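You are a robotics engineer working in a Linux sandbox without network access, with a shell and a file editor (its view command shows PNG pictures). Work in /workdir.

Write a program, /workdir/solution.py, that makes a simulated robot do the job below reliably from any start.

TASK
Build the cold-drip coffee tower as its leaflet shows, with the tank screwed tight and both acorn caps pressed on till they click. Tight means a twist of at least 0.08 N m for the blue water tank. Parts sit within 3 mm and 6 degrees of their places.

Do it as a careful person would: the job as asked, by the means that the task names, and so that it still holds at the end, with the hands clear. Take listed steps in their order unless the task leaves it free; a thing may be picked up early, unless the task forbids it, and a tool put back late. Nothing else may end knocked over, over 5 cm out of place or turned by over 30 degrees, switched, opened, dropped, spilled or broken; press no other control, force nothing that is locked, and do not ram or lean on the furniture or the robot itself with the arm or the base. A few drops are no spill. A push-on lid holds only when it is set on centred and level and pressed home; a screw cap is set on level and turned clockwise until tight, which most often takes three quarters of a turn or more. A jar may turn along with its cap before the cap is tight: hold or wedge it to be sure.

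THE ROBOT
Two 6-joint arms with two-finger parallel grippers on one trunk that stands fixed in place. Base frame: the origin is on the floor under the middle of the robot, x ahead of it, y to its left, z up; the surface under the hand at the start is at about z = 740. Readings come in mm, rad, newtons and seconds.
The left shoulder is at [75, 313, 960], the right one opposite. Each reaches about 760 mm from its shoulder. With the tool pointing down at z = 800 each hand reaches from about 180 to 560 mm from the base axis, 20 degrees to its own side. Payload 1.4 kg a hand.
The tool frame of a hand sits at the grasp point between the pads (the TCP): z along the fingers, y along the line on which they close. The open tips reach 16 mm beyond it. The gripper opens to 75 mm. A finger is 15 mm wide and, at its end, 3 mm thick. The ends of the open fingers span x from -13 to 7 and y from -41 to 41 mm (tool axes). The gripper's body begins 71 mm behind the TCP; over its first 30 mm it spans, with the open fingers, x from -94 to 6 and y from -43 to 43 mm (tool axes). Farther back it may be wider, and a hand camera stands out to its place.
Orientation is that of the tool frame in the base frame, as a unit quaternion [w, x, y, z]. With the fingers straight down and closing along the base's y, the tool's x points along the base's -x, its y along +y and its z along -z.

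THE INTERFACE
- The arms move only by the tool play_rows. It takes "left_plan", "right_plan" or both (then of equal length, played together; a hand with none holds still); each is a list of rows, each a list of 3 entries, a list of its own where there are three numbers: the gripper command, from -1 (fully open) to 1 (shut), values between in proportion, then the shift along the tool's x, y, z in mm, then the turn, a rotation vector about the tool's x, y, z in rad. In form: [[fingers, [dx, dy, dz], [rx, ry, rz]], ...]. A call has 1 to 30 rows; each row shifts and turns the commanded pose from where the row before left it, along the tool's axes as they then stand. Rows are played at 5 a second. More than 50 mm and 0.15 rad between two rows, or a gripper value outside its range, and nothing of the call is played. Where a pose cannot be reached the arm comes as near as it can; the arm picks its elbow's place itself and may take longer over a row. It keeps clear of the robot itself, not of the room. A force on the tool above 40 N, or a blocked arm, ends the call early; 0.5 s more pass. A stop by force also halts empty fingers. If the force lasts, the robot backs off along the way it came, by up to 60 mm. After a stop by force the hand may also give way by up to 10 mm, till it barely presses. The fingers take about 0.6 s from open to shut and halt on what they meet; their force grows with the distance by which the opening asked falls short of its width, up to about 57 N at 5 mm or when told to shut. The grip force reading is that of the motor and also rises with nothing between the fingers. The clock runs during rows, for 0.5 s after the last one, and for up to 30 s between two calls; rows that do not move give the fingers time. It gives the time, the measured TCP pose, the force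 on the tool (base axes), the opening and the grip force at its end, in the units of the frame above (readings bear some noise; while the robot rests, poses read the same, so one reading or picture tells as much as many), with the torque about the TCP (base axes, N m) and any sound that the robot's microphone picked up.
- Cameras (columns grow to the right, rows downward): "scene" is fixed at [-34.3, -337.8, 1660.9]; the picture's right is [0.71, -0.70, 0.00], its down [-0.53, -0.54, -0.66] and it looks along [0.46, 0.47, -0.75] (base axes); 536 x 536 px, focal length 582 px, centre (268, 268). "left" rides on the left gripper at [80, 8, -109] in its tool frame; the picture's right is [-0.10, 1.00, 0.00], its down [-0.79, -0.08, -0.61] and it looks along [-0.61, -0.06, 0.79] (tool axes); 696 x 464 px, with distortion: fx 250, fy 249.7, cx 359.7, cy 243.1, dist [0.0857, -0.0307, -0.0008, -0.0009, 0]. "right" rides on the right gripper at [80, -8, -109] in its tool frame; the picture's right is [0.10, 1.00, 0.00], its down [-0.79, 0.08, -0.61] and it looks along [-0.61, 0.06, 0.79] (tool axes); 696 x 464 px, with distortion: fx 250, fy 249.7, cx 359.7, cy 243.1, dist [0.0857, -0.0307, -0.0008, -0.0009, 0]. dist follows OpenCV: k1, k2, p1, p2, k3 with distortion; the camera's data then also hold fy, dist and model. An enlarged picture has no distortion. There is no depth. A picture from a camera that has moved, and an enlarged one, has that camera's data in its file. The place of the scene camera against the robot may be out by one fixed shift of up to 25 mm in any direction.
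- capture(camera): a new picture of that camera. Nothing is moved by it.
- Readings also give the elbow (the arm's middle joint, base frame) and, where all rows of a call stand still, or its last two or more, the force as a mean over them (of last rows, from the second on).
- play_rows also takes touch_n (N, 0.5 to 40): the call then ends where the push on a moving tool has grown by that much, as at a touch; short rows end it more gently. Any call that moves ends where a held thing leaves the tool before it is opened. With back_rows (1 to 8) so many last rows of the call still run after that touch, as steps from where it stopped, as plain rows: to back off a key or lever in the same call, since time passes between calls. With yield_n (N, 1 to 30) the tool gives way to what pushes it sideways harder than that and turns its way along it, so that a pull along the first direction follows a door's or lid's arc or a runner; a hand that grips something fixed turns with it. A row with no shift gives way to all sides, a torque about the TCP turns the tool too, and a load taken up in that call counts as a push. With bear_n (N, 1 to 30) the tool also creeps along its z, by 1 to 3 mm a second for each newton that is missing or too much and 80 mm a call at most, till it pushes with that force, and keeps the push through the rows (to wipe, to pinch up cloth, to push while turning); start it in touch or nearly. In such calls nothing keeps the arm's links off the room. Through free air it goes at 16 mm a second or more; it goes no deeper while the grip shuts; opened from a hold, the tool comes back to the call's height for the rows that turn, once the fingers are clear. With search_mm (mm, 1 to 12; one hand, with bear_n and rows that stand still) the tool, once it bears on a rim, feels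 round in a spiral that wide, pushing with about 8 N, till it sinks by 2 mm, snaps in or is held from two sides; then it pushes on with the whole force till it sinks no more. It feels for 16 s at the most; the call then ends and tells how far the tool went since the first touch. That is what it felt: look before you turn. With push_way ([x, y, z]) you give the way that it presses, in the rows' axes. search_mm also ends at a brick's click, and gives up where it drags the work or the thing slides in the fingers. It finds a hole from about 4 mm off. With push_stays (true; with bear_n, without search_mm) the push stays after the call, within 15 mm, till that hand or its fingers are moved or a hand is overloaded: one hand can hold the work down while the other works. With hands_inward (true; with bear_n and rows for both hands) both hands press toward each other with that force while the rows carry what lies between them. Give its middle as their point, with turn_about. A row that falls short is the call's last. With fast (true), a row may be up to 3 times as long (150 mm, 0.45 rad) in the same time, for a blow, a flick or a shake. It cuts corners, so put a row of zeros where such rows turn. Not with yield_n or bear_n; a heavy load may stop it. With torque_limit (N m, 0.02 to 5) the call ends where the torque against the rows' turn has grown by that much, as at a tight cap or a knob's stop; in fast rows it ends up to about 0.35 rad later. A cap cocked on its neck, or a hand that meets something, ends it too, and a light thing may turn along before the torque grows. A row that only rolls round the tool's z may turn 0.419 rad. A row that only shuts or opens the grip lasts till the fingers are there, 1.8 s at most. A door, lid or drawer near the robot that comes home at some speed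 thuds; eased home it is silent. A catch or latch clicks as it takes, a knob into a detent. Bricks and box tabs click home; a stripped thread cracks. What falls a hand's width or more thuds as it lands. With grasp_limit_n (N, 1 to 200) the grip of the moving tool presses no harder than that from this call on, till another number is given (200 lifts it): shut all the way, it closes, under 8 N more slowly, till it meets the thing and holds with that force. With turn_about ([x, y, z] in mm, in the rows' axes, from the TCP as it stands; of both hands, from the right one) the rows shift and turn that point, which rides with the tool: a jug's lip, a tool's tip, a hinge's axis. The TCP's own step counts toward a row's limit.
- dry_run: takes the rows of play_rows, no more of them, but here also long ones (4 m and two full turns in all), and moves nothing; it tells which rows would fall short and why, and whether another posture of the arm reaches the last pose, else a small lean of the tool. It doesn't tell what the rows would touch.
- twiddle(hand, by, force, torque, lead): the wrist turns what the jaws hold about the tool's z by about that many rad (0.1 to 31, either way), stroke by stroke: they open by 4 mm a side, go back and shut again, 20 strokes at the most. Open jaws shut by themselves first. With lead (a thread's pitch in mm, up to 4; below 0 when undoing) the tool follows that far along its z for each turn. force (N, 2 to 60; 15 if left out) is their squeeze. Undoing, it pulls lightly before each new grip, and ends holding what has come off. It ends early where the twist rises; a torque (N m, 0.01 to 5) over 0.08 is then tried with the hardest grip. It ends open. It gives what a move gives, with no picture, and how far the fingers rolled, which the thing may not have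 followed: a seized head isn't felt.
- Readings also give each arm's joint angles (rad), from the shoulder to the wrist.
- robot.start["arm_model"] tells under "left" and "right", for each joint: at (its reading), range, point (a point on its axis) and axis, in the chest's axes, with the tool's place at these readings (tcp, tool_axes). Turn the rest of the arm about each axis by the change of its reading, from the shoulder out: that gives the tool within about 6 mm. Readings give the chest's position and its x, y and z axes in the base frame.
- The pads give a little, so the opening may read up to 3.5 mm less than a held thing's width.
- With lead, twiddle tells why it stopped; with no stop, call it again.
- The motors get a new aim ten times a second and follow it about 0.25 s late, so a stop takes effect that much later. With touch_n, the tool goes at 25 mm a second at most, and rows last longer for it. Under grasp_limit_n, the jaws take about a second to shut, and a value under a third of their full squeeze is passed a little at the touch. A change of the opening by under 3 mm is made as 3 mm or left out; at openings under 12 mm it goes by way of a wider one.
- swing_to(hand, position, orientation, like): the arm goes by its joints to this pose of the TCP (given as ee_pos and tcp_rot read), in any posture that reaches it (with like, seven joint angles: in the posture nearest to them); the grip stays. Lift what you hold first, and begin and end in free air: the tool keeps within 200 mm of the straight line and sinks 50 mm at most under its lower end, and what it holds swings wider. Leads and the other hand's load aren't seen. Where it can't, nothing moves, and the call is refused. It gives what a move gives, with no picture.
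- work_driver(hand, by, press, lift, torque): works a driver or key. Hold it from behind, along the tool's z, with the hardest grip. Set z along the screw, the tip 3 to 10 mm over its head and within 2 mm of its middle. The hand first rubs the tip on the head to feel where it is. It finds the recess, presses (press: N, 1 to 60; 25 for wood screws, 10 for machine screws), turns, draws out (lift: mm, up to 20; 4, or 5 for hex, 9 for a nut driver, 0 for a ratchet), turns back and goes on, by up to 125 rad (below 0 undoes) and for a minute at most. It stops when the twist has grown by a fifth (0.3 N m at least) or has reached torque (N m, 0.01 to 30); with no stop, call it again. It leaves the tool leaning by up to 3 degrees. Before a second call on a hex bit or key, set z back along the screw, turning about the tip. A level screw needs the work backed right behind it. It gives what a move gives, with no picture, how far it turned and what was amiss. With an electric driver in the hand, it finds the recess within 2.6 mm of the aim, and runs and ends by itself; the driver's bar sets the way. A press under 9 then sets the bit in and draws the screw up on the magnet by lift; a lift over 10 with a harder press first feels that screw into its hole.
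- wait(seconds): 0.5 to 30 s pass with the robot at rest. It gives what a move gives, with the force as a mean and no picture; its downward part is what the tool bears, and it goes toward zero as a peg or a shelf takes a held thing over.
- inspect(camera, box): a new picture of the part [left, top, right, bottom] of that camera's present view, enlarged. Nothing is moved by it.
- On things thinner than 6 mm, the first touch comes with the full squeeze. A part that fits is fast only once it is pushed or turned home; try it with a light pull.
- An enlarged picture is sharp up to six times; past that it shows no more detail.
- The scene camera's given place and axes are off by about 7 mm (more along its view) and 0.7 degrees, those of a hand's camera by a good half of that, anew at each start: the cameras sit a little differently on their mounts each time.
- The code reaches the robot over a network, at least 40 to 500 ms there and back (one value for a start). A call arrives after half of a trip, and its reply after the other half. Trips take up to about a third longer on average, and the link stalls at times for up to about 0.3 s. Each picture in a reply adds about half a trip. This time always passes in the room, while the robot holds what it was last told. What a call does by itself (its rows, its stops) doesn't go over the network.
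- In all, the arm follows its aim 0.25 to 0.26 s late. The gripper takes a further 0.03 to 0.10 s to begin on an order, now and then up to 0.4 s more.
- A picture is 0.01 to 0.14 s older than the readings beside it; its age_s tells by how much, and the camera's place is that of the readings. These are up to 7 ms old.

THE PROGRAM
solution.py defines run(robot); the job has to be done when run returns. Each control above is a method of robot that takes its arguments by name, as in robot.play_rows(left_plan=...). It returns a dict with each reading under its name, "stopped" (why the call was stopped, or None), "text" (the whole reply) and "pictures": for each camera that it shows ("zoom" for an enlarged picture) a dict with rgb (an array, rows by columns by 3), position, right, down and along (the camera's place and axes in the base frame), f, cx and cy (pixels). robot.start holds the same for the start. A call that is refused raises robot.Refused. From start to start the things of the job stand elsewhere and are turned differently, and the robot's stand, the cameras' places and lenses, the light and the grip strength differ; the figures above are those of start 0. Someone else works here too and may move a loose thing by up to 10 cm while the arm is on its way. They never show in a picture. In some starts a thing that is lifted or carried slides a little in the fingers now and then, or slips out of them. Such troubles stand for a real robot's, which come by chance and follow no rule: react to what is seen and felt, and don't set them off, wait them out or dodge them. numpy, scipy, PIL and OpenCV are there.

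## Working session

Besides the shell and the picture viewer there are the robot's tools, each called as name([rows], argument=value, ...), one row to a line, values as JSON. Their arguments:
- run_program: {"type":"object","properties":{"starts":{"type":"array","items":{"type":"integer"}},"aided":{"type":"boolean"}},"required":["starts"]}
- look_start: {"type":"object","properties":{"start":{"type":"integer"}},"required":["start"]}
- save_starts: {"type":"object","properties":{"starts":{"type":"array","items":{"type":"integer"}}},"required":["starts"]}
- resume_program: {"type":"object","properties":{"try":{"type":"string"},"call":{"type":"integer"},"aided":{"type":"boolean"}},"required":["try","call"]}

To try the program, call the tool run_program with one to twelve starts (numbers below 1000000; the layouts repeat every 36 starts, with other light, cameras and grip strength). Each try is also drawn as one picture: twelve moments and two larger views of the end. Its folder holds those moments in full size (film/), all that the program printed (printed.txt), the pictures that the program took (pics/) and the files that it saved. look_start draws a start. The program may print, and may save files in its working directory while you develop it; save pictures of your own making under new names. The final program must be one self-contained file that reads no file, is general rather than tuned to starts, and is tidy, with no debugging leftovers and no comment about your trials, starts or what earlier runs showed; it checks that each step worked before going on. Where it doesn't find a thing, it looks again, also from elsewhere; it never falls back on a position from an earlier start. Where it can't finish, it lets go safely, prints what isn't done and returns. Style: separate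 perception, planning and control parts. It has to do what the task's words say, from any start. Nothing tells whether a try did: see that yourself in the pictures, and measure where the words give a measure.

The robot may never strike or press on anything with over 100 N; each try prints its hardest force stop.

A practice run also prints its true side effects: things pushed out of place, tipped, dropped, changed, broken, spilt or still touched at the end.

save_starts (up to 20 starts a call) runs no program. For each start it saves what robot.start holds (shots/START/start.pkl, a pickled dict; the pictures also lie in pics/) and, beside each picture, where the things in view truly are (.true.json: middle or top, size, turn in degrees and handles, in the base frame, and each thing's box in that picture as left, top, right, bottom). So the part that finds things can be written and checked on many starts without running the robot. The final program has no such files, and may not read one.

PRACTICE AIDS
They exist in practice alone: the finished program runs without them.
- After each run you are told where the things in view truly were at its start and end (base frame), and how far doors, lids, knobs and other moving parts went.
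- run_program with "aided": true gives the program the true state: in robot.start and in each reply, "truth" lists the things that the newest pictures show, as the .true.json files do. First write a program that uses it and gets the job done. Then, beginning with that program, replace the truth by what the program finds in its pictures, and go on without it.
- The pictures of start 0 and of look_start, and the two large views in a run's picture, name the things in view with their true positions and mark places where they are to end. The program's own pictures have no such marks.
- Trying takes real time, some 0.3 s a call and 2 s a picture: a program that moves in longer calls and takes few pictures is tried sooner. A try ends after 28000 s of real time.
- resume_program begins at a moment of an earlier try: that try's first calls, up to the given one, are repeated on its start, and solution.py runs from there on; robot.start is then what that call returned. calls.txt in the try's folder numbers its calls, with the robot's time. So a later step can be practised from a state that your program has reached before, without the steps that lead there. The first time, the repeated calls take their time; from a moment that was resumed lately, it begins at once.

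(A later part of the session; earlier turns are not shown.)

```bash
cd /workdir && wc -l src/* dev/*.py && cat src/10_* src/30_*
```

```text
   162 src/10_geometry.py
   211 src/20_shapes.py
    95 src/30_kit.py
   137 src/40_perception.py
   160 src/41_fit.py
   144 src/42_calibration.py
    56 src/43_finder.py
   158 src/44_scene.py
   208 src/50_planning.py
   104 src/60_control.py
   289 src/70_job.py
    20 dev/bench.py
     6 dev/brief.py
    10 dev/cal.py
    30 dev/data.py
    80 dev/dims.py
    24 dev/e1.py
    26 dev/e2.py
    15 dev/ed.py
    16 dev/events.py
    62 dev/fitkin.py
    80 dev/harness.py
   100 dev/lib0.py
     7 dev/mkscene.py
    48 dev/mock.py
    19 dev/ortho.py
    23 dev/plantest.py
    17 dev/plot.py
    18 dev/replay.py
    80 dev/sfm.py
    15 dev/shape.py
    26 dev/shape2.py
  1724 dev/sol.py
     7 dev/t1.py
    26 dev/truecam.py
     8 dev/truth.py
  4211 total
"""Builds the cold-drip coffee tower with two soft arms and their hand cameras.

The file runs from the ground up: geometry, shapes, perception, planning, control, the job.
Lengths are in mm, angles in rad, forces in N; poses are 4 x 4 matrices in the base frame.
"""
import copy
import functools
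import itertools
from typing import NamedTuple

import cv2
import numpy as np
from scipy.linalg import block_diag
from scipy.sparse import coo_matrix
from scipy.sparse.csgraph import connected_components
from scipy.spatial import ConvexHull
from scipy.spatial.transform import Rotation

# ======================================================================================
# Geometry and kinematics
# ======================================================================================

DEG = np.pi / 180
UP = np.array([0.0, 0.0, 1.0])
TABLE_Z = 740.0
HANDS = ("left", "right")
SIDE = {"left": 1, "right": -1}
OTHER = {"left": "right", "right": "left"}
SHOULDER = {hand: np.array([60.0, 300.0 * side, 960.0]) for hand, side in SIDE.items()}
SHOULDER_OUT, UPPER_ARM, FOREARM, FOREARM_RISE, WRIST_LINK = 20.0, 264.0, 245.0, 60.0, 74.05
WRIST_TO_TCP = np.array([44.0, 0.0, 166.3])
TOOL_AXES = np.array([[0.0, 0.0, 1.0], [0.0, 1.0, 0.0], [-1.0, 0.0, 0.0]])
JOINT_LOW = np.array([-2.583, -1.535, 0.035, -1.535, 0.035, -2.059])
JOINT_HIGH = np.array([3.019, 2.059, 3.054, 1.535, 3.106, 2.059])
FULL_OPENING = 75.0


def rot(vector):
    return cv2.Rodrigues(np.asarray(vector, float))[0]


def rotvec(matrix):
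    return Rotation.from_matrix(matrix[:3, :3]).as_rotvec()


def pose(position=(0, 0, 0), turn=(0, 0, 0)):
    """A pose from a position and a rotation vector or matrix."""
    result = np.eye(4)
    result[:3, :3] = turn if np.ndim(turn) == 2 else rot(turn)
    result[:3, 3] = position
    return result


def inverse(frame):
    return pose(-frame[:3, 3] @ frame[:3, :3], frame[:3, :3].T)


def apply(frame, points):
    return np.asarray(points) @ frame[:3, :3].T + frame[:3, 3]


def shifted(frame, shift):
    return pose(frame[:3, 3] + shift, frame[:3, :3])


def turned(frame, turn, centre):
    """The frame turned by a rotation vector about a point, both in base axes."""
    return pose(centre, turn) @ shifted(frame, -np.asarray(centre))


def blend(first, last, share):
    step = inverse(first) @ last
    return first @ pose(step[:3, 3] * share, rotvec(step) * share)


def norm(vectors):
    return np.sqrt(np.sum(np.square(vectors), axis=-1))


def unit(vectors):
    return vectors / (norm(vectors)[..., None] + 1e-12)


def wrapped(angle, period=2 * np.pi):
    return (angle + period / 2) % period - period / 2


def yaw_of(frame):
    return np.arctan2(frame[1, 0], frame[0, 0])


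def tilt_of(frame):
    return np.arccos(np.clip(frame[2, 2], -1, 1))


def upright(frame):
    """The frame set upright by the shortest turn."""
    return turned(frame, unit(np.cross(frame[:3, 2], UP)) * tilt_of(frame), frame[:3, 3])


def adjoint(frame):
    """Maps a small shift and turn in the frame's own axes to a twist about the base origin."""
    result = np.zeros((6, 6))
    result[:3, :3] = result[3:, 3:] = frame[:3, :3]
    result[:3, 3:] = np.cross(frame[:3, 3], frame[:3, :3].T).T
    return result


def tool_pose(position, tilt, heading, roll=0.0):
    """The tool leaning by tilt from straight down toward heading; at no roll the jaws are level."""
    return pose(position, rot(heading * UP) @ rot([0, np.pi - tilt, 0]) @ rot(roll * UP))


def bearing(hand, point):
    return np.arctan2(point[1] - SHOULDER[hand][1], point[0] - SHOULDER[hand][0])


def chain(hand, joints):
    """The tool's pose, and a point and the axis of each of the six joints."""
    side = SIDE[hand]
    plane = rot(-side * joints[0] * UP)
    upper, fore, wrist = (plane @ rot([0, pitch, 0]) for pitch in np.cumsum(joints[1:4]) - np.pi / 2)
    links = [SHOULDER[hand], plane[:, 0] * SHOULDER_OUT, upper[:, 0] * UPPER_ARM,
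             fore @ [FOREARM, 0, FOREARM_RISE], wrist[:, 0] * WRIST_LINK, np.zeros(3)]
    points = np.cumsum(links, axis=0)
    tool = wrist @ rot(side * (joints[4] - np.pi / 2) * UP) @ rot([-side * joints[5], 0, 0]) @ TOOL_AXES
    axes = np.array([-side * UP, plane[:, 1], plane[:, 1], plane[:, 1], side * wrist[:, 2], -side * tool[:, 2]])
    return pose(points[5] + tool @ WRIST_TO_TCP, tool), points, axes


def forward(hand, joints):
    return chain(hand, joints)[0]


def solve_joints(hand, tools):
    """Joint angles for one tool pose or a stack of them, and how far (rad) they stay from any limit."""
    side = SIDE[hand]
    axes = tools[..., :3, :3]
    x, y, z = np.moveaxis(tools[..., :3, 3] - axes @ WRIST_TO_TCP - SHOULDER[hand], -1, 0)
    yaw = np.arctan2(y, x)
    axes = axes @ TOOL_AXES.T
    cos, sin = np.cos(yaw)[..., None], np.sin(yaw)[..., None]
    ahead = cos * axes[..., 0, :] + sin * axes[..., 1, :]
    across = cos * axes[..., 1, :] - sin * axes[..., 0, :]
    pitch = np.arctan2(-axes[..., 2, 0], ahead[..., 0]) + np.pi / 2
    out = np.hypot(x, y) - SHOULDER_OUT - WRIST_LINK * np.sin(pitch)
    high = z - WRIST_LINK * np.cos(pitch)
    fore = np.hypot(FOREARM, FOREARM_RISE)
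    stretch = (out ** 2 + high ** 2 - UPPER_ARM ** 2 - fore ** 2) / (2 * UPPER_ARM * fore)
    bend = np.arccos(np.clip(stretch, -1, 1))
    shoulder = np.arctan2(out, high) - np.arctan2(fore * np.sin(bend), UPPER_ARM + fore * np.cos(bend))
    elbow = bend + np.arctan2(FOREARM_RISE, FOREARM)
    joints = np.stack([-side * yaw, shoulder, elbow, pitch - shoulder - elbow,
                       np.pi / 2 + side * np.arcsin(np.clip(across[..., 0], -1, 1)),
                       side * np.arctan2(across[..., 2], across[..., 1])], axis=-1)
    room = np.minimum(joints - JOINT_LOW, JOINT_HIGH - joints).min(axis=-1)
    return joints, np.minimum(room, np.where(stretch < 1, bend / 4, 1 - stretch))


def travel(step):
    """About how far (mm) a change of the joint angles moves the hand's fastest point."""
    return norm(step * np.array([500, 450, 350, 250, 220, 200]))


# ======================================================================================
# The kit and the hands
# ======================================================================================

POST_X = 64.0
PLAY = 0.6
DOME = [(8.45 * np.cos(angle), 11.3 + 8.45 * np.sin(angle)) for angle in np.arange(0, 90, 15) * DEG]
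SHAPES = {
    "base": Plate(179, 99.5, 26, 7.7, [(-POST_X, 6.4, 16, False), (POST_X, 6.4, 16, False), (0, 28.3, 16, False)]),
    "round-hole shelf": Plate(159.5, 57.5, 10, 4.5,
                              [(-POST_X, 5.6, 10, False), (POST_X, 5.6, 10, False), (0, 24.5, 10, False)]),
    "square-hole shelf": Plate(159.5, 47.5, 10, 4.5,
                               [(-POST_X, 5.6, 10, False), (POST_X, 5.6, 10, False), (0, 9.5, 10, True)]),
    "rack": Plate(230, 52, 22, 4.4),
    "block": Plate(160, 55, 40, 4),
    "cork pad": Lathe([(0, 0), (25.9, 0), (27.4, 1.5), (27.4, 7.8), (26.2, 9), (0, 9)], [3]),
    "carafe": Lathe([(0, 0), (24.8, 0), (27.25, 2.6), (27.25, 42), (21, 54), (21, 60), (18.2, 60), (18.2, 54),
                     (24.45, 41.3), (24.45, 4), (0, 4)], [5, 6], clear=True),
    "funnel": Lathe([(4.9, 0), (16, 0), (17.4, 1.4), (17.4, 8), (23, 8), (23, 20), (4.9, 8)], [5, 6]),
    "two-pin post": Lathe([(0, 0), (3.8, 0), (5, 1.2), (5, 14), (9, 14), (9, 98), (5, 98), (5, 120.8), (3.8, 122),
                           (0, 122)], [5, 7]),
    "collar": Lathe([(21.45, 0), (22.7, 0), (23.9, 1.2), (23.9, 7), (28, 7), (28, 15), (22.55, 15), (21.45, 11.5)],
                    [5, 6]),
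    "cup": Lathe([(0, 0), (18.8, 0), (20.8, 2), (20.8, 24), (26, 24), (26, 60), (23.1, 60), (23.1, 27), (18, 27),
                  (18, 4), (0, 4)], [5, 6], clear=True),
    "filter": Lathe([(0, 0), (16.3, 0), (17.3, 1), (17.3, 3), (2.5, 3), (2.5, 36), (6, 36), (6, 49), (5, 50), (0, 50)],
                    [3, 7]),
    "dish": Lathe([(5.9, 0), (21.3, 0), (22.5, 1.3), (22.5, 6), (26, 6), (26, 15), (23.35, 15), (22.2, 8.8), (5.9, 7)],
                  [5, 6, 8]),
    "socket post": Lathe([(0, 0), (9, 0), (9, 86), (5, 86), (5, 103.8), (3.8, 105), (0, 105)], [2, 4]),
    "acorn cap": Lathe([(0, 0), (8.45, 0), *DOME, (0, 19.75)], [2]),
    "valve": Keyed([(0, 0), (1.5, 0), (3.5, 9), (3.5, 31), (14, 31), (14, 46), (9.5, 46), (9.5, 33), (0, 33)],
                   [5, 6], 8.9, 11, 31),
    "tank": Lathe([(0, 0), (9, 0), (9, 10), (28.05, 10), (28.05, 60.7), (25.2, 60.7), (25.2, 14), (0, 14)], [4, 5],
                  clear=True),
    "lid": Lathe([(0, 0), (23.1, 0), (24.6, 1.5), (24.6, 6), (28, 6), (28, 10), (27, 11), (7, 11), (7, 22.5),
                  (5.5, 24), (0, 24)], [5, 8]),
}

RACKED = [("two-pin post", 90, 8), ("two-pin post", 30, 8), ("socket post", -30, 6), ("socket post", -90, 6)]
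TRAY = [cuboid((-58, 58), (-80, 80), (0, 4)), cuboid((-47, -37), (-80, 80), (0, 12)), cuboid((37, 47), (-80, 80), (0, 12))]
CORK_STAND = Lathe([(0, 0), (25, 0), (25, 12), (0, 12)])


class Part(NamedTuple):
    host: str  # the part of the tower that takes it
    seat: float  # the height of its foot over its host's foot
    entry: float  # how far above its seat it first meets the tower
    play: float  # how far off centre it can sit
    width: float  # what it measures between the jaws
    tips: tuple  # heights over its foot at which the fingertips may end, the best first
    squeeze: float
    period: float = 0.0  # the turn that brings it onto itself; 0 if it is round
    rim: float = -np.inf  # the height over its seated foot at which the fingertips would meet the tower


PARTS = {
    "cork pad": Part("base", 10, 16, 0.9, 54.8, (4.5,), 20, rim=16),
    "carafe": Part("base", 19, 7, 1.0, 54.5, (24,), 20),
    "funnel": Part("carafe", 52, 8, 1.8, 46, (10,), 20),
    "two-pin post": Part("base", 12, 14, 1.0, 18, (68, 76), 30),
    "round-hole shelf": Part("two-pin post", 98, 24, 0.6, 57.5, (-2, -5), 35, np.pi),
    "collar": Part("round-hole shelf", 3, 7, 1.2, 56, (9,), 25, rim=7),
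    "cup": Part("collar", -9, 24, 1.3, 52, (40,), 20),
    "filter": Part("cup", 4, 56, 0.7, 12, (39,), 20),
    "dish": Part("cup", 54, 6, 1.5, 52, (7.5,), 20),
    "socket post": Part("two-pin post", 108, 14, 0.6, 18, (56, 64), 30),
    "square-hole shelf": Part("socket post", 86, 19, 0.6, 47.5, (-2, -5), 35, np.pi),
    "acorn cap": Part("socket post", 96, 9, 0.4, 16.9, (4,), 55, rim=0),
    "valve": Part("square-hole shelf", -21, 31, 0.6, 28, (34,), 30, np.pi / 2, rim=31),
    "tank": Part("valve", 36, 10, 0.5, 56.1, (38,), 20),
    "lid": Part("tank", 54.7, 6, 0.7, 14, (13.5,), 25),
}
# The leaflet's steps: each part, and the end of the tower that it goes to (0 for the middle).
STEPS = [(name, end) for name in PARTS for end in ((1, -1) if name.endswith(("post", "cap")) else (0,))]

# A finger in tool axes, with y counted outward from its pad.
FINGER_END = [(7, 0, 16), (7, 3, 16), (-5, 0, 16), (-5, 3, 16), (-19, 0, 0), (-19, 5, 0),
              (7, 0, -11), (7, 7, -11), (-27, 0, -11), (-27, 7, -11)]
FINGER_ROOT = [(7, 0, -11), (7, 7, -11), (-27, 0, -11), (-27, 7, -11), (7, 23.5, -50), (-90, 23.5, -53), (-90, 4, -53),
               (7, 4.5, -66), (7, 23.5, -66), (-93, 4.5, -66), (-93, 23.5, -66)]
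FINGERS = {side: [Convex(np.multiply(FINGER_END, [1, side, 1]), 5), Convex(np.multiply(FINGER_ROOT, [1, side, 1]), 11)]
           for side in (-1, 1)}
PALM = [cuboid((-94, 7), (-45, 45), (-92, -62)), cuboid((-76, -12), (-32, 32), (-200, -92), 20),
        cuboid((-12, 80), (-12, 12), (-135, -117))]
LINKS = [cuboid((-45, 310), (-45, 45), (-45, 45), 45), cuboid((-35, 285), (-35, 35), (-35, 70), 30),
         cuboid((-35, 105), (-36, 36), (-40, 40), 25)]
PINCH = np.array([2.0, 0.0, 14.0])
CAMERA_CASE = cuboid((-21, 21), (-17, 17), (-28, -0.5))
# The edges that the left camera sees on its own open gripper; the right one is its mirror image.
GRIPPER_EDGES = [[(7, 40.7, 13.3), (7, 44.7, -9.6)], [(7, -40.6, 13.3), (7, -44.6, -9.6)],
                 [(7, 46.8, -15.3), (7, 60.1, -47.3)], [(7, -46.7, -15.3), (7, -60.1, -47.3)],
                 [(7, 8, -62.4), (7, 25, -62.4)], [(7, 34, -67.3), (7, 57, -67.3)], [(7, -44, -61), (7, -59, -61)]]
```

```bash
cd /workdir && cat src/60_* src/70_*
```

```text
# ======================================================================================
# Control: the joints are springs with friction, so the command has to lead the wanted pose
# ======================================================================================

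class Arm:
    """Moves one hand by rows, and keeps track of the joint angles that it is commanded to."""
    STIFFNESS = np.array([80.0, 80.0, 80.0, 10.0, 10.0, 10.0]) * 1000
    FRICTION_LAG = np.array([4.0, 12.0, 7.0, 7.0, 4.0, 4.0]) / 1000
    BRISK, GENTLE, CREEP = 36.0, 12.0, 4.0  # mm a row
    MM_PER_RAD = 300.0
    MOST_ROWS = 30

    def __init__(self, robot, hand, hands):
        self.robot, self.hand, self.hands = robot, hand, hands
        self.command, self.jaws, self.in_step = hand.joints, -1.0, True
        self.heard = ""

    def call(self, control, **arguments):
        reply = getattr(self.robot, control)(**arguments)
        for hand in self.hands:
            hand.read(reply)
        self.heard += reply["text"].lower()
        return reply

    def steps(self, route):
        """The tool's steps, in its own axes, between sets of joint angles."""
        tools = [forward(self.hand.name, joints) for joints in route]
        return [inverse(first) @ last for first, last in zip(tools, tools[1:])]

    def play(self, commands, **options):
        """Plays a row for each set of joint angles; a call that ends early leaves the command where the arm is."""
        name = self.hand.name
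        for start in range(0, len(commands), self.MOST_ROWS):
            some = commands[start:start + self.MOST_ROWS]
            rows = [[self.jaws, step[:3, 3].tolist(), rotvec(step).tolist()] for step in self.steps([self.command, *some])]
            reply = self.call("play_rows", **{f"{name}_plan": rows}, **options)
            self.command = some[-1]
            if reply["stopped"] or "out of reach" in reply["text"]:
                self.command, self.in_step = self.hand.joints, False
                raise Setback(f"the {name} arm stopped: {reply['stopped'] or 'out of reach'}")

    def follow(self, route, pace):
        """Goes through sets of joint angles, easing in and out."""
        route = np.vstack([np.linspace(first, last, 8) for first, last in zip([self.command, *route], route)])
        lengths = [max(norm(step[:3, 3]), self.MM_PER_RAD * norm(rotvec(step))) for step in self.steps(route)]
        marks = np.r_[0, np.cumsum(np.add(lengths, 1e-6))]
        count = int(marks[-1] / pace) + 3
        strides = np.minimum(np.minimum(np.arange(count), np.arange(count)[::-1]) + 1, 3)
        reached = np.cumsum(strides) / strides.sum() * marks[-1]
        self.play(np.array([np.interp(reached, marks, angles) for angles in route.T]).T)

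    def regain_step(self):
        """Makes the command known again after a call has ended early; the hand has to be in free air."""
        if not self.in_step:
            tool = forward(self.hand.name, self.hand.joints)
            self.command, self.in_step = self.hand.joints, True
            self.call("swing_to", hand=self.hand.name, position=tool[:3, 3].tolist(),
                      orientation=np.roll(Rotation.from_matrix(tool[:3, :3]).as_quat(), 1).tolist(),
                      like=np.insert(self.hand.joints, 2, 0).tolist())

    def trace(self, tools, pace, push=0.0):
        """Goes through poses, leading each joint by its friction, with a downward push (N)."""
        route = np.array([self.hand.joints_for(tool)[0] for tool in tools])
        lead = self.FRICTION_LAG * np.tanh(np.gradient(route, axis=0) * len(route) / 0.005)
        self.follow(route + lead + self.strain_for(-push * UP, PINCH), pace)

    def slide(self, tool, pace=GENTLE):
        """Goes in a straight line to a pose."""
        self.trace([blend(self.hand.pose, tool, share) for share in np.linspace(0, 1, 6)], pace)

    def circle(self, tool, centre, first, last, pace, push=0.0):
        """Goes through the turns of a pose about the upright through a centre."""
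        self.trace([turned(tool, angle * UP, centre) for angle in np.linspace(first, last, 20)], pace, push)

    def jacobian(self, point):
        """How a point that rides with the tool moves with the joints."""
        twists = self.hand.joint_twists()
        return twists[:3] + np.cross(twists[3:].T, apply(self.hand.pose, point)).T

    def steer(self, tool, point, across, high, tries=14):
        """Brings a point on the tool to where a pose has it, within tolerances across and in height."""
        self.slide(tool)
        for _ in range(tries):
            miss = apply(tool, point) - apply(self.hand.pose, point)
            if norm(miss[:2]) < across and abs(miss[2]) < high:
                return True
            jacobian = self.jacobian(point)
            giving = jacobian.T / self.STIFFNESS[:, None]
            self.play([self.command + 0.8 * giving @ np.linalg.solve(jacobian @ giving, miss)])
        return False

    def strain_for(self, force, point):
        """How far the command has to lie beyond the joints for the tool to push with a force at a point."""
        return force @ self.jacobian(point) / self.STIFFNESS

    def open(self, width):
        self.jaws = 1 - 2 * width / FULL_OPENING
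        self.play([self.command])

    def shut(self, squeeze):
        self.jaws = 1.0
        self.play([self.command] * 2, grasp_limit_n=squeeze)


# ======================================================================================
# The job
# ======================================================================================

# Tool poses (x, y, z, then tilt, heading and roll in degrees) from which the cameras cover the table.
SURVEY = {
    "left": [(300, 330, 980, 10, 60, 10), (380, 270, 940, 0, 20, 0), (330, 190, 1030, 25, 15, -25),
             (370, 70, 950, 5, -35, 0), (480, 140, 960, 15, 25, 20), (430, 200, 1060, 35, -50, -30),
             (480, 330, 950, 15, -40, -20), (470, 460, 960, 20, 50, -10), (330, 380, 1040, 15, -15, 15),
             (360, 500, 950, 5, 5, 0)],
    "right": [(340, -260, 950, 5, 15, 0), (480, -230, 960, 20, 10, -15), (400, -200, 1060, 35, 65, 30),
              (500, -150, 960, 25, 60, 20), (360, -10, 1000, 15, 50, 15), (450, 20, 970, 25, 10, 0),
              (470, -60, 960, 20, -10, -20), (380, -110, 940, 0, -15, 0), (300, -120, 970, 10, -25, -15),
              (330, -260, 1040, 20, 5, 15)],
}
WHOLE_VIEW, NEAR_VIEW = [0, 0, 696, 464], [165, 0, 555, 260]


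class Builder:
    def __init__(self, robot):
        self.hands = {name: Hand(name, robot.start) for name in HANDS}
        self.arms = {name: Arm(robot, hand, list(self.hands.values())) for name, hand in self.hands.items()}
        self.scene = Scene(self.hands)
        self.eyes = Eyes(robot, self.scene)

    def other(self, arm):
        return self.arms[OTHER[arm.hand.name]]

    def rest_joints(self, arm):
        return arm.hand.joints_for(tool_pose((290, 420 * SIDE[arm.hand.name], 1020), 15 * DEG, 0))[0]

    def travel(self, arm, joints):
        """Takes an arm to a posture through free air."""
        arm.regain_step()
        route = Planner(self.scene, arm.hand).path(joints)
        if route is None:
            raise Setback(f"no free way for the {arm.hand.name} arm")
        arm.follow(route, Arm.BRISK)
        arm.hand.deviation = np.zeros(6)

    def go(self, arm, joints):
        """Takes an arm to a posture once the other one is out of its way."""
        self.rest(self.other(arm))
        self.travel(arm, joints)

    def rest(self, arm):
        if travel(arm.hand.joints - self.rest_joints(arm)) > 40:
            self.travel(arm, self.rest_joints(arm))

    def survey(self):
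        """Calibrates both arms and finds the kit."""
        wide, near = [], []
        for name, arm in self.arms.items():
            for *position, tilt, heading, roll in SURVEY[name]:
                arm.follow([solve_joints(name, tool_pose(position, tilt * DEG, heading * DEG, roll * DEG))[0]], Arm.BRISK)
                posture = copy.copy(arm.hand)
                wide.append(self.eyes.view(posture, WHOLE_VIEW))
                near.append(self.eyes.view(posture, NEAR_VIEW))
            locate_camera(arm.hand, wide[-len(SURVEY[name]):])
        share, spots = Calibration(list(self.hands.values()), wide).solve()
        missing = self.scene.take_stock(near)
        if missing:
            raise Setback(f"not found: {', '.join(missing)}")
        self.scene.add_posts(near)
        self.scene.add_holders()
        self.scene.add_leaflet(spots)
        self.scene.begin_tower()

    def hold(self, arm, thing, doubt):
        """Notes that a thing rides with a hand, and by how much (mm) it may have slid between the jaws."""
        spread = (doubt, 0.4, doubt, 0.4 * doubt, 2 * doubt, 0.6 * doubt)
        thing.settle(thing.pose, spread, arm.hand, arm.hand.pose @ pose(PINCH))

    def check_standing(self, arm, thing, doubt=2.0):
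        self.scene.stand(thing, thing.pose, doubt)
        fit = self.eyes.look([arm.hand], apply(thing.pose, thing.shape.skin), [[thing]])
        if fit.support(thing) < 0.3:
            raise Setback(f"the {thing.name} isn't where it was")

    def pick(self, arm, thing, tool):
        part = PARTS[thing.name]
        grip = inverse(thing.pose) @ tool
        arm.jaws = 1 - 2 * open_width(thing) / FULL_OPENING
        self.go(arm, arm.hand.joints_for(backed_off(tool))[0])
        self.check_standing(arm, thing)
        arm.steer(thing.pose @ grip, PINCH, 1.2, 1.0)
        arm.shut(part.squeeze)
        if not -4.5 < arm.hand.opening - part.width < 2.5:
            raise Setback(f"the jaws didn't shut on the {thing.name}")
        local = inverse(arm.hand.pose) @ thing.pose
        thing.settle(arm.hand.pose @ shifted(local, (0, -apply(local, apply(grip, PINCH))[1], 0)), np.zeros(6))
        self.hold(arm, thing, 2.0)
        arm.slide(shifted(arm.hand.pose, LIFT * UP))
        self.check_held(arm, thing)

    def check_held(self, arm, thing):
        self.hold(arm, thing, 2.0)
        fit = self.eyes.look([arm.hand], apply(thing.pose, thing.shape.skin), [[thing]])
        if fit.support(thing) < 0.25:
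            raise Setback(f"the {thing.name} isn't seen in the hand")

    def look_at_tower(self, arm, thing, seat):
        base = self.scene.tower["base", 0]
        self.scene.stand(base, shifted(base.pose, (TABLE_Z - base.position[2]) * UP))
        points = np.vstack([apply(thing.pose, thing.shape.skin), apply(seat, thing.shape.skin)])
        return self.eyes.look([arm.hand, self.other(arm).hand], points, [list(self.scene.tower.values()), [thing]])

    def watch(self, arm, thing, seat, host):
        """Brings the other hand's camera to where it sees a thing and its seat from the side."""
        helper, part = self.other(arm), PARTS[thing.name]
        mouth = apply(seat, circle(min(thing.shape.radius, 25), part.entry + 3, 8)[:, :3])
        screens = arm.hand.solids() + [(body.shape, body.pose) for body in self.scene.things if body not in (thing, host)]
        planner = Planner(self.scene, helper.hand)
        seated = shifted(arm.hand.pose, seat[:3, 3] - thing.position)
        for tool in (seated, backed_off(seated)):
            planner.avoid(arm.hand.at(arm.hand.joints_for(tool)[0]))
        joints = planner.watch_post(mouth, screens, (arm.hand.pose @ arm.hand.mount)[:3, 3])
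        if joints is None:
            raise Setback("no place to watch from")
        helper.jaws = -1.0
        self.travel(helper, joints)

    def tool_for(self, arm, thing, step, height):
        """The tool's pose that has a held thing upright at a height over its seat."""
        seat, period = self.scene.seat(*step)[0], PARTS[thing.name].period
        yaw = yaw_of(upright(thing.pose))
        if period:
            yaw += wrapped(yaw_of(seat) - yaw, period)
        return pose(seat[:3, 3] + height * UP, yaw * UP) @ inverse(thing.pose) @ arm.hand.pose

    def station(self, step):
        return Station(self.scene.seat(*step)[0], PARTS[step[0]].entry + HOVER, True)

    def carry(self, arm, thing, station):
        """Brings a held thing over a station."""
        grip = inverse(thing.pose) @ arm.hand.pose
        tool = Planner(self.scene, arm.hand, [thing, self.other(arm).hand]).best_turn(thing, grip, station)[1]
        if tool is None:
            raise Setback(f"the {thing.name} can't be put down as it is held")
        rise = station.frame[2, 3] + station.rise - (tool @ inverse(grip))[2, 3]
        self.go(arm, arm.hand.joints_for(shifted(tool, rise * UP))[0])

    def set_down(self, arm, thing, station):
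        """Stands a held thing on the table."""
        self.carry(arm, thing, station)
        self.check_held(arm, thing)
        frame = pose(station.frame[:3, 3], upright(thing.pose)[:3, :3])
        tool = frame @ inverse(thing.pose) @ arm.hand.pose
        arm.steer(shifted(tool, 5 * UP), PINCH, 3, 2)
        arm.slide(shifted(tool, -4 * UP), Arm.CREEP)
        arm.open(open_width(thing))
        self.scene.stand(thing, frame)
        arm.slide(backed_off(arm.hand.pose))

    def bring_over(self, arm, thing, step):
        seat, host = self.scene.seat(*step)
        self.carry(arm, thing, self.station(step))
        self.watch(arm, thing, seat, host)
        self.hold(arm, thing, 2.0)
        self.look_at_tower(arm, thing, seat)
        return seat, host

    def insert(self, arm, thing, step, seat):
        part = PARTS[thing.name]
        for attempt in range(3):
            foot = apply(inverse(arm.hand.pose), thing.position)
            drop = drop_height(thing.name, inverse(thing.pose) @ arm.hand.pose)
            arm.steer(self.tool_for(arm, thing, step, part.entry + 5), foot, 1.5, 2.0)
            self.hold(arm, thing, 1.0)
            self.look_at_tower(arm, thing, seat)
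            arm.steer(self.tool_for(arm, thing, step, part.entry + 2.5), foot, 0.7, 1.8)
            arm.slide(self.tool_for(arm, thing, step, drop - 6), Arm.CREEP)
            self.hold(arm, thing, 1.0)
            self.look_at_tower(arm, thing, seat)
            if thing.position[2] - self.scene.seat(*step)[0][2, 3] < drop + 1.5 + 4 * (thing.name in ("acorn cap", "tank")):
                return
        raise Setback(f"the {thing.name} doesn't go in")

    def click_on(self, arm, thing):
        start, point = arm.hand.joints, apply(inverse(arm.hand.pose), thing.position)
        arm.heard, spot = "", thing.position
        for push in range(3, 34, 3):
            arm.follow([start + arm.strain_for(-push * UP, point)], Arm.GENTLE)
            print("   press", push, thing.position - spot)
            if "click" in arm.heard:
                return

    def screw_tight(self, arm, tank):
        planner = Planner(self.scene, arm.hand, [tank])
        first, last = planner.swing(tank, 1), planner.swing(tank, -1)
        tool, centre, angle = arm.hand.pose, tank.position, 0.0
        print("   swing", first / DEG, last / DEG)
        base = self.scene.tower["base", 0]
        yaw = yaw_of(base.pose)
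        for stroke in range(9):
            for goal in np.linspace(angle, last, int((angle - last) / (15 * DEG)) + 2)[1:]:
                arm.circle(tool, centre, angle, goal, Arm.GENTLE * 1.5, 3.0)
                angle = goal
                reply = arm.call("wait", seconds=0.5)
                print("   turn %.0f" % (angle / DEG), rotvec(arm.hand.pose @ inverse(turned(tool, angle * UP, centre))) / DEG, tank.position - centre,
                      reply.get("left_moment"), reply.get("left_wrist_force"))
            self.hold(arm, tank, 1.0)
            self.look_at_tower(arm, tank, tank.pose)
            print("   base turned", (yaw_of(base.pose) - yaw) / DEG)
            if abs(yaw_of(base.pose) - yaw) > 4 * DEG:
                return
            tool = shifted(tool, tank.position - centre)
            centre = tank.position
            arm.follow([arm.hand.joints], Arm.GENTLE)
            arm.open(open_width(tank))
            arm.circle(tool, centre, last, first, Arm.BRISK)
            arm.steer(turned(tool, first * UP, centre), PINCH, 1.2, 2.0)
            arm.shut(8)
            angle = first

    def let_go(self, arm, thing, step, host):
        arm.follow([arm.hand.joints], Arm.GENTLE)
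        seat = pose(self.scene.seat(*step)[0][:3, 3], upright(thing.pose)[:3, :3])
        arm.open(open_width(thing))
        thing.settle(seat, (1.5, 1.5, 2, 2, 2, 2 * isinstance(thing.shape, Plate)), host)
        arm.slide(backed_off(arm.hand.pose))
        self.look_at_tower(arm, thing, seat)
        play = PARTS[thing.name].play
        seat = pose(self.scene.seat(*step)[0][:3, 3], upright(thing.pose)[:3, :3])
        thing.settle(seat, (play, play, 0.4, 0.5, 0.5, 0.5 * isinstance(thing.shape, Plate)), host)
        self.scene.tower[step] = thing

    def draw_nearer(self, arm, shelf):
        """Draws a shelf along its tray toward the robot."""
        pull = 80 * shelf.pose[:3, 1] * np.sign(shelf.pose[:3, 1] @ (SHOULDER[arm.hand.name] - shelf.position))
        tool = Planner(self.scene, arm.hand, [shelf]).hook(shelf, pull)
        if tool is None:
            raise Setback(f"the {shelf.name} is out of reach")
        grip = inverse(shelf.pose) @ tool
        arm.jaws = -1.0
        self.go(arm, arm.hand.joints_for(shifted(tool, 35 * UP))[0])
        self.check_standing(arm, shelf)
        arm.shut(10)
        arm.steer(shifted(shelf.pose @ grip, 14 * UP), PINCH, 1.5, 3)
        arm.steer(shelf.pose @ grip, PINCH, 3, 1.5, tries=4)
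        arm.slide(shifted(shelf.pose @ grip, pull))
        self.scene.stand(shelf, shifted(shelf.pose, pull))
        arm.slide(shifted(arm.hand.pose, 45 * UP))
        arm.open(FULL_OPENING)
        self.check_standing(arm, shelf, 6)

    def relay(self, thing, step):
        """Brings a thing to where the left hand can take it."""
        name, end = step
        if name.endswith("shelf"):
            return self.draw_nearer(self.arms["left"], thing)
        if name.endswith("post"):
            if end < 0:
                raise Setback(f"the {name} is out of reach")
            self.build((name, -end))
            post = self.scene.tower.pop((name, -end))
            return self.scene.stand(post, post.pose)
        for arm in reversed(self.arms.values()):
            planner = Planner(self.scene, arm.hand, [thing, self.other(arm).hand])
            for station in planner.free_spots(thing)[:40] if planner.best_grip(thing) is not None else []:
                tool = planner.best_grip(thing, station)
                if tool is not None:
                    self.pick(arm, thing, tool)
                    return self.set_down(arm, thing, station)
        raise Setback(f"the {name} is out of reach")

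    def fetch(self, step):
        """Takes the part for a step into a hand that can put it in."""
        for _ in range(3):
            things = sorted(self.scene.loose(step[0]), key=lambda thing: norm(thing.position - SHOULDER["left"]))
            for arm, thing in itertools.product(self.arms.values(), things):
                tool = Planner(self.scene, arm.hand, [thing, self.other(arm).hand]).best_grip(thing, self.station(step))
                if tool is not None:
                    self.pick(arm, thing, tool)
                    return arm, thing
            self.relay(things[0], step)
        raise Setback(f"the {step[0]} is out of reach")

    def build(self, step):
        arm, thing = self.fetch(step)
        seat, host = self.bring_over(arm, thing, step)
        self.insert(arm, thing, step, seat)
        if thing.name == "acorn cap":
            self.click_on(arm, thing)
        if thing.name == "tank":
            self.screw_tight(arm, thing)
        self.let_go(arm, thing, step, host)
```

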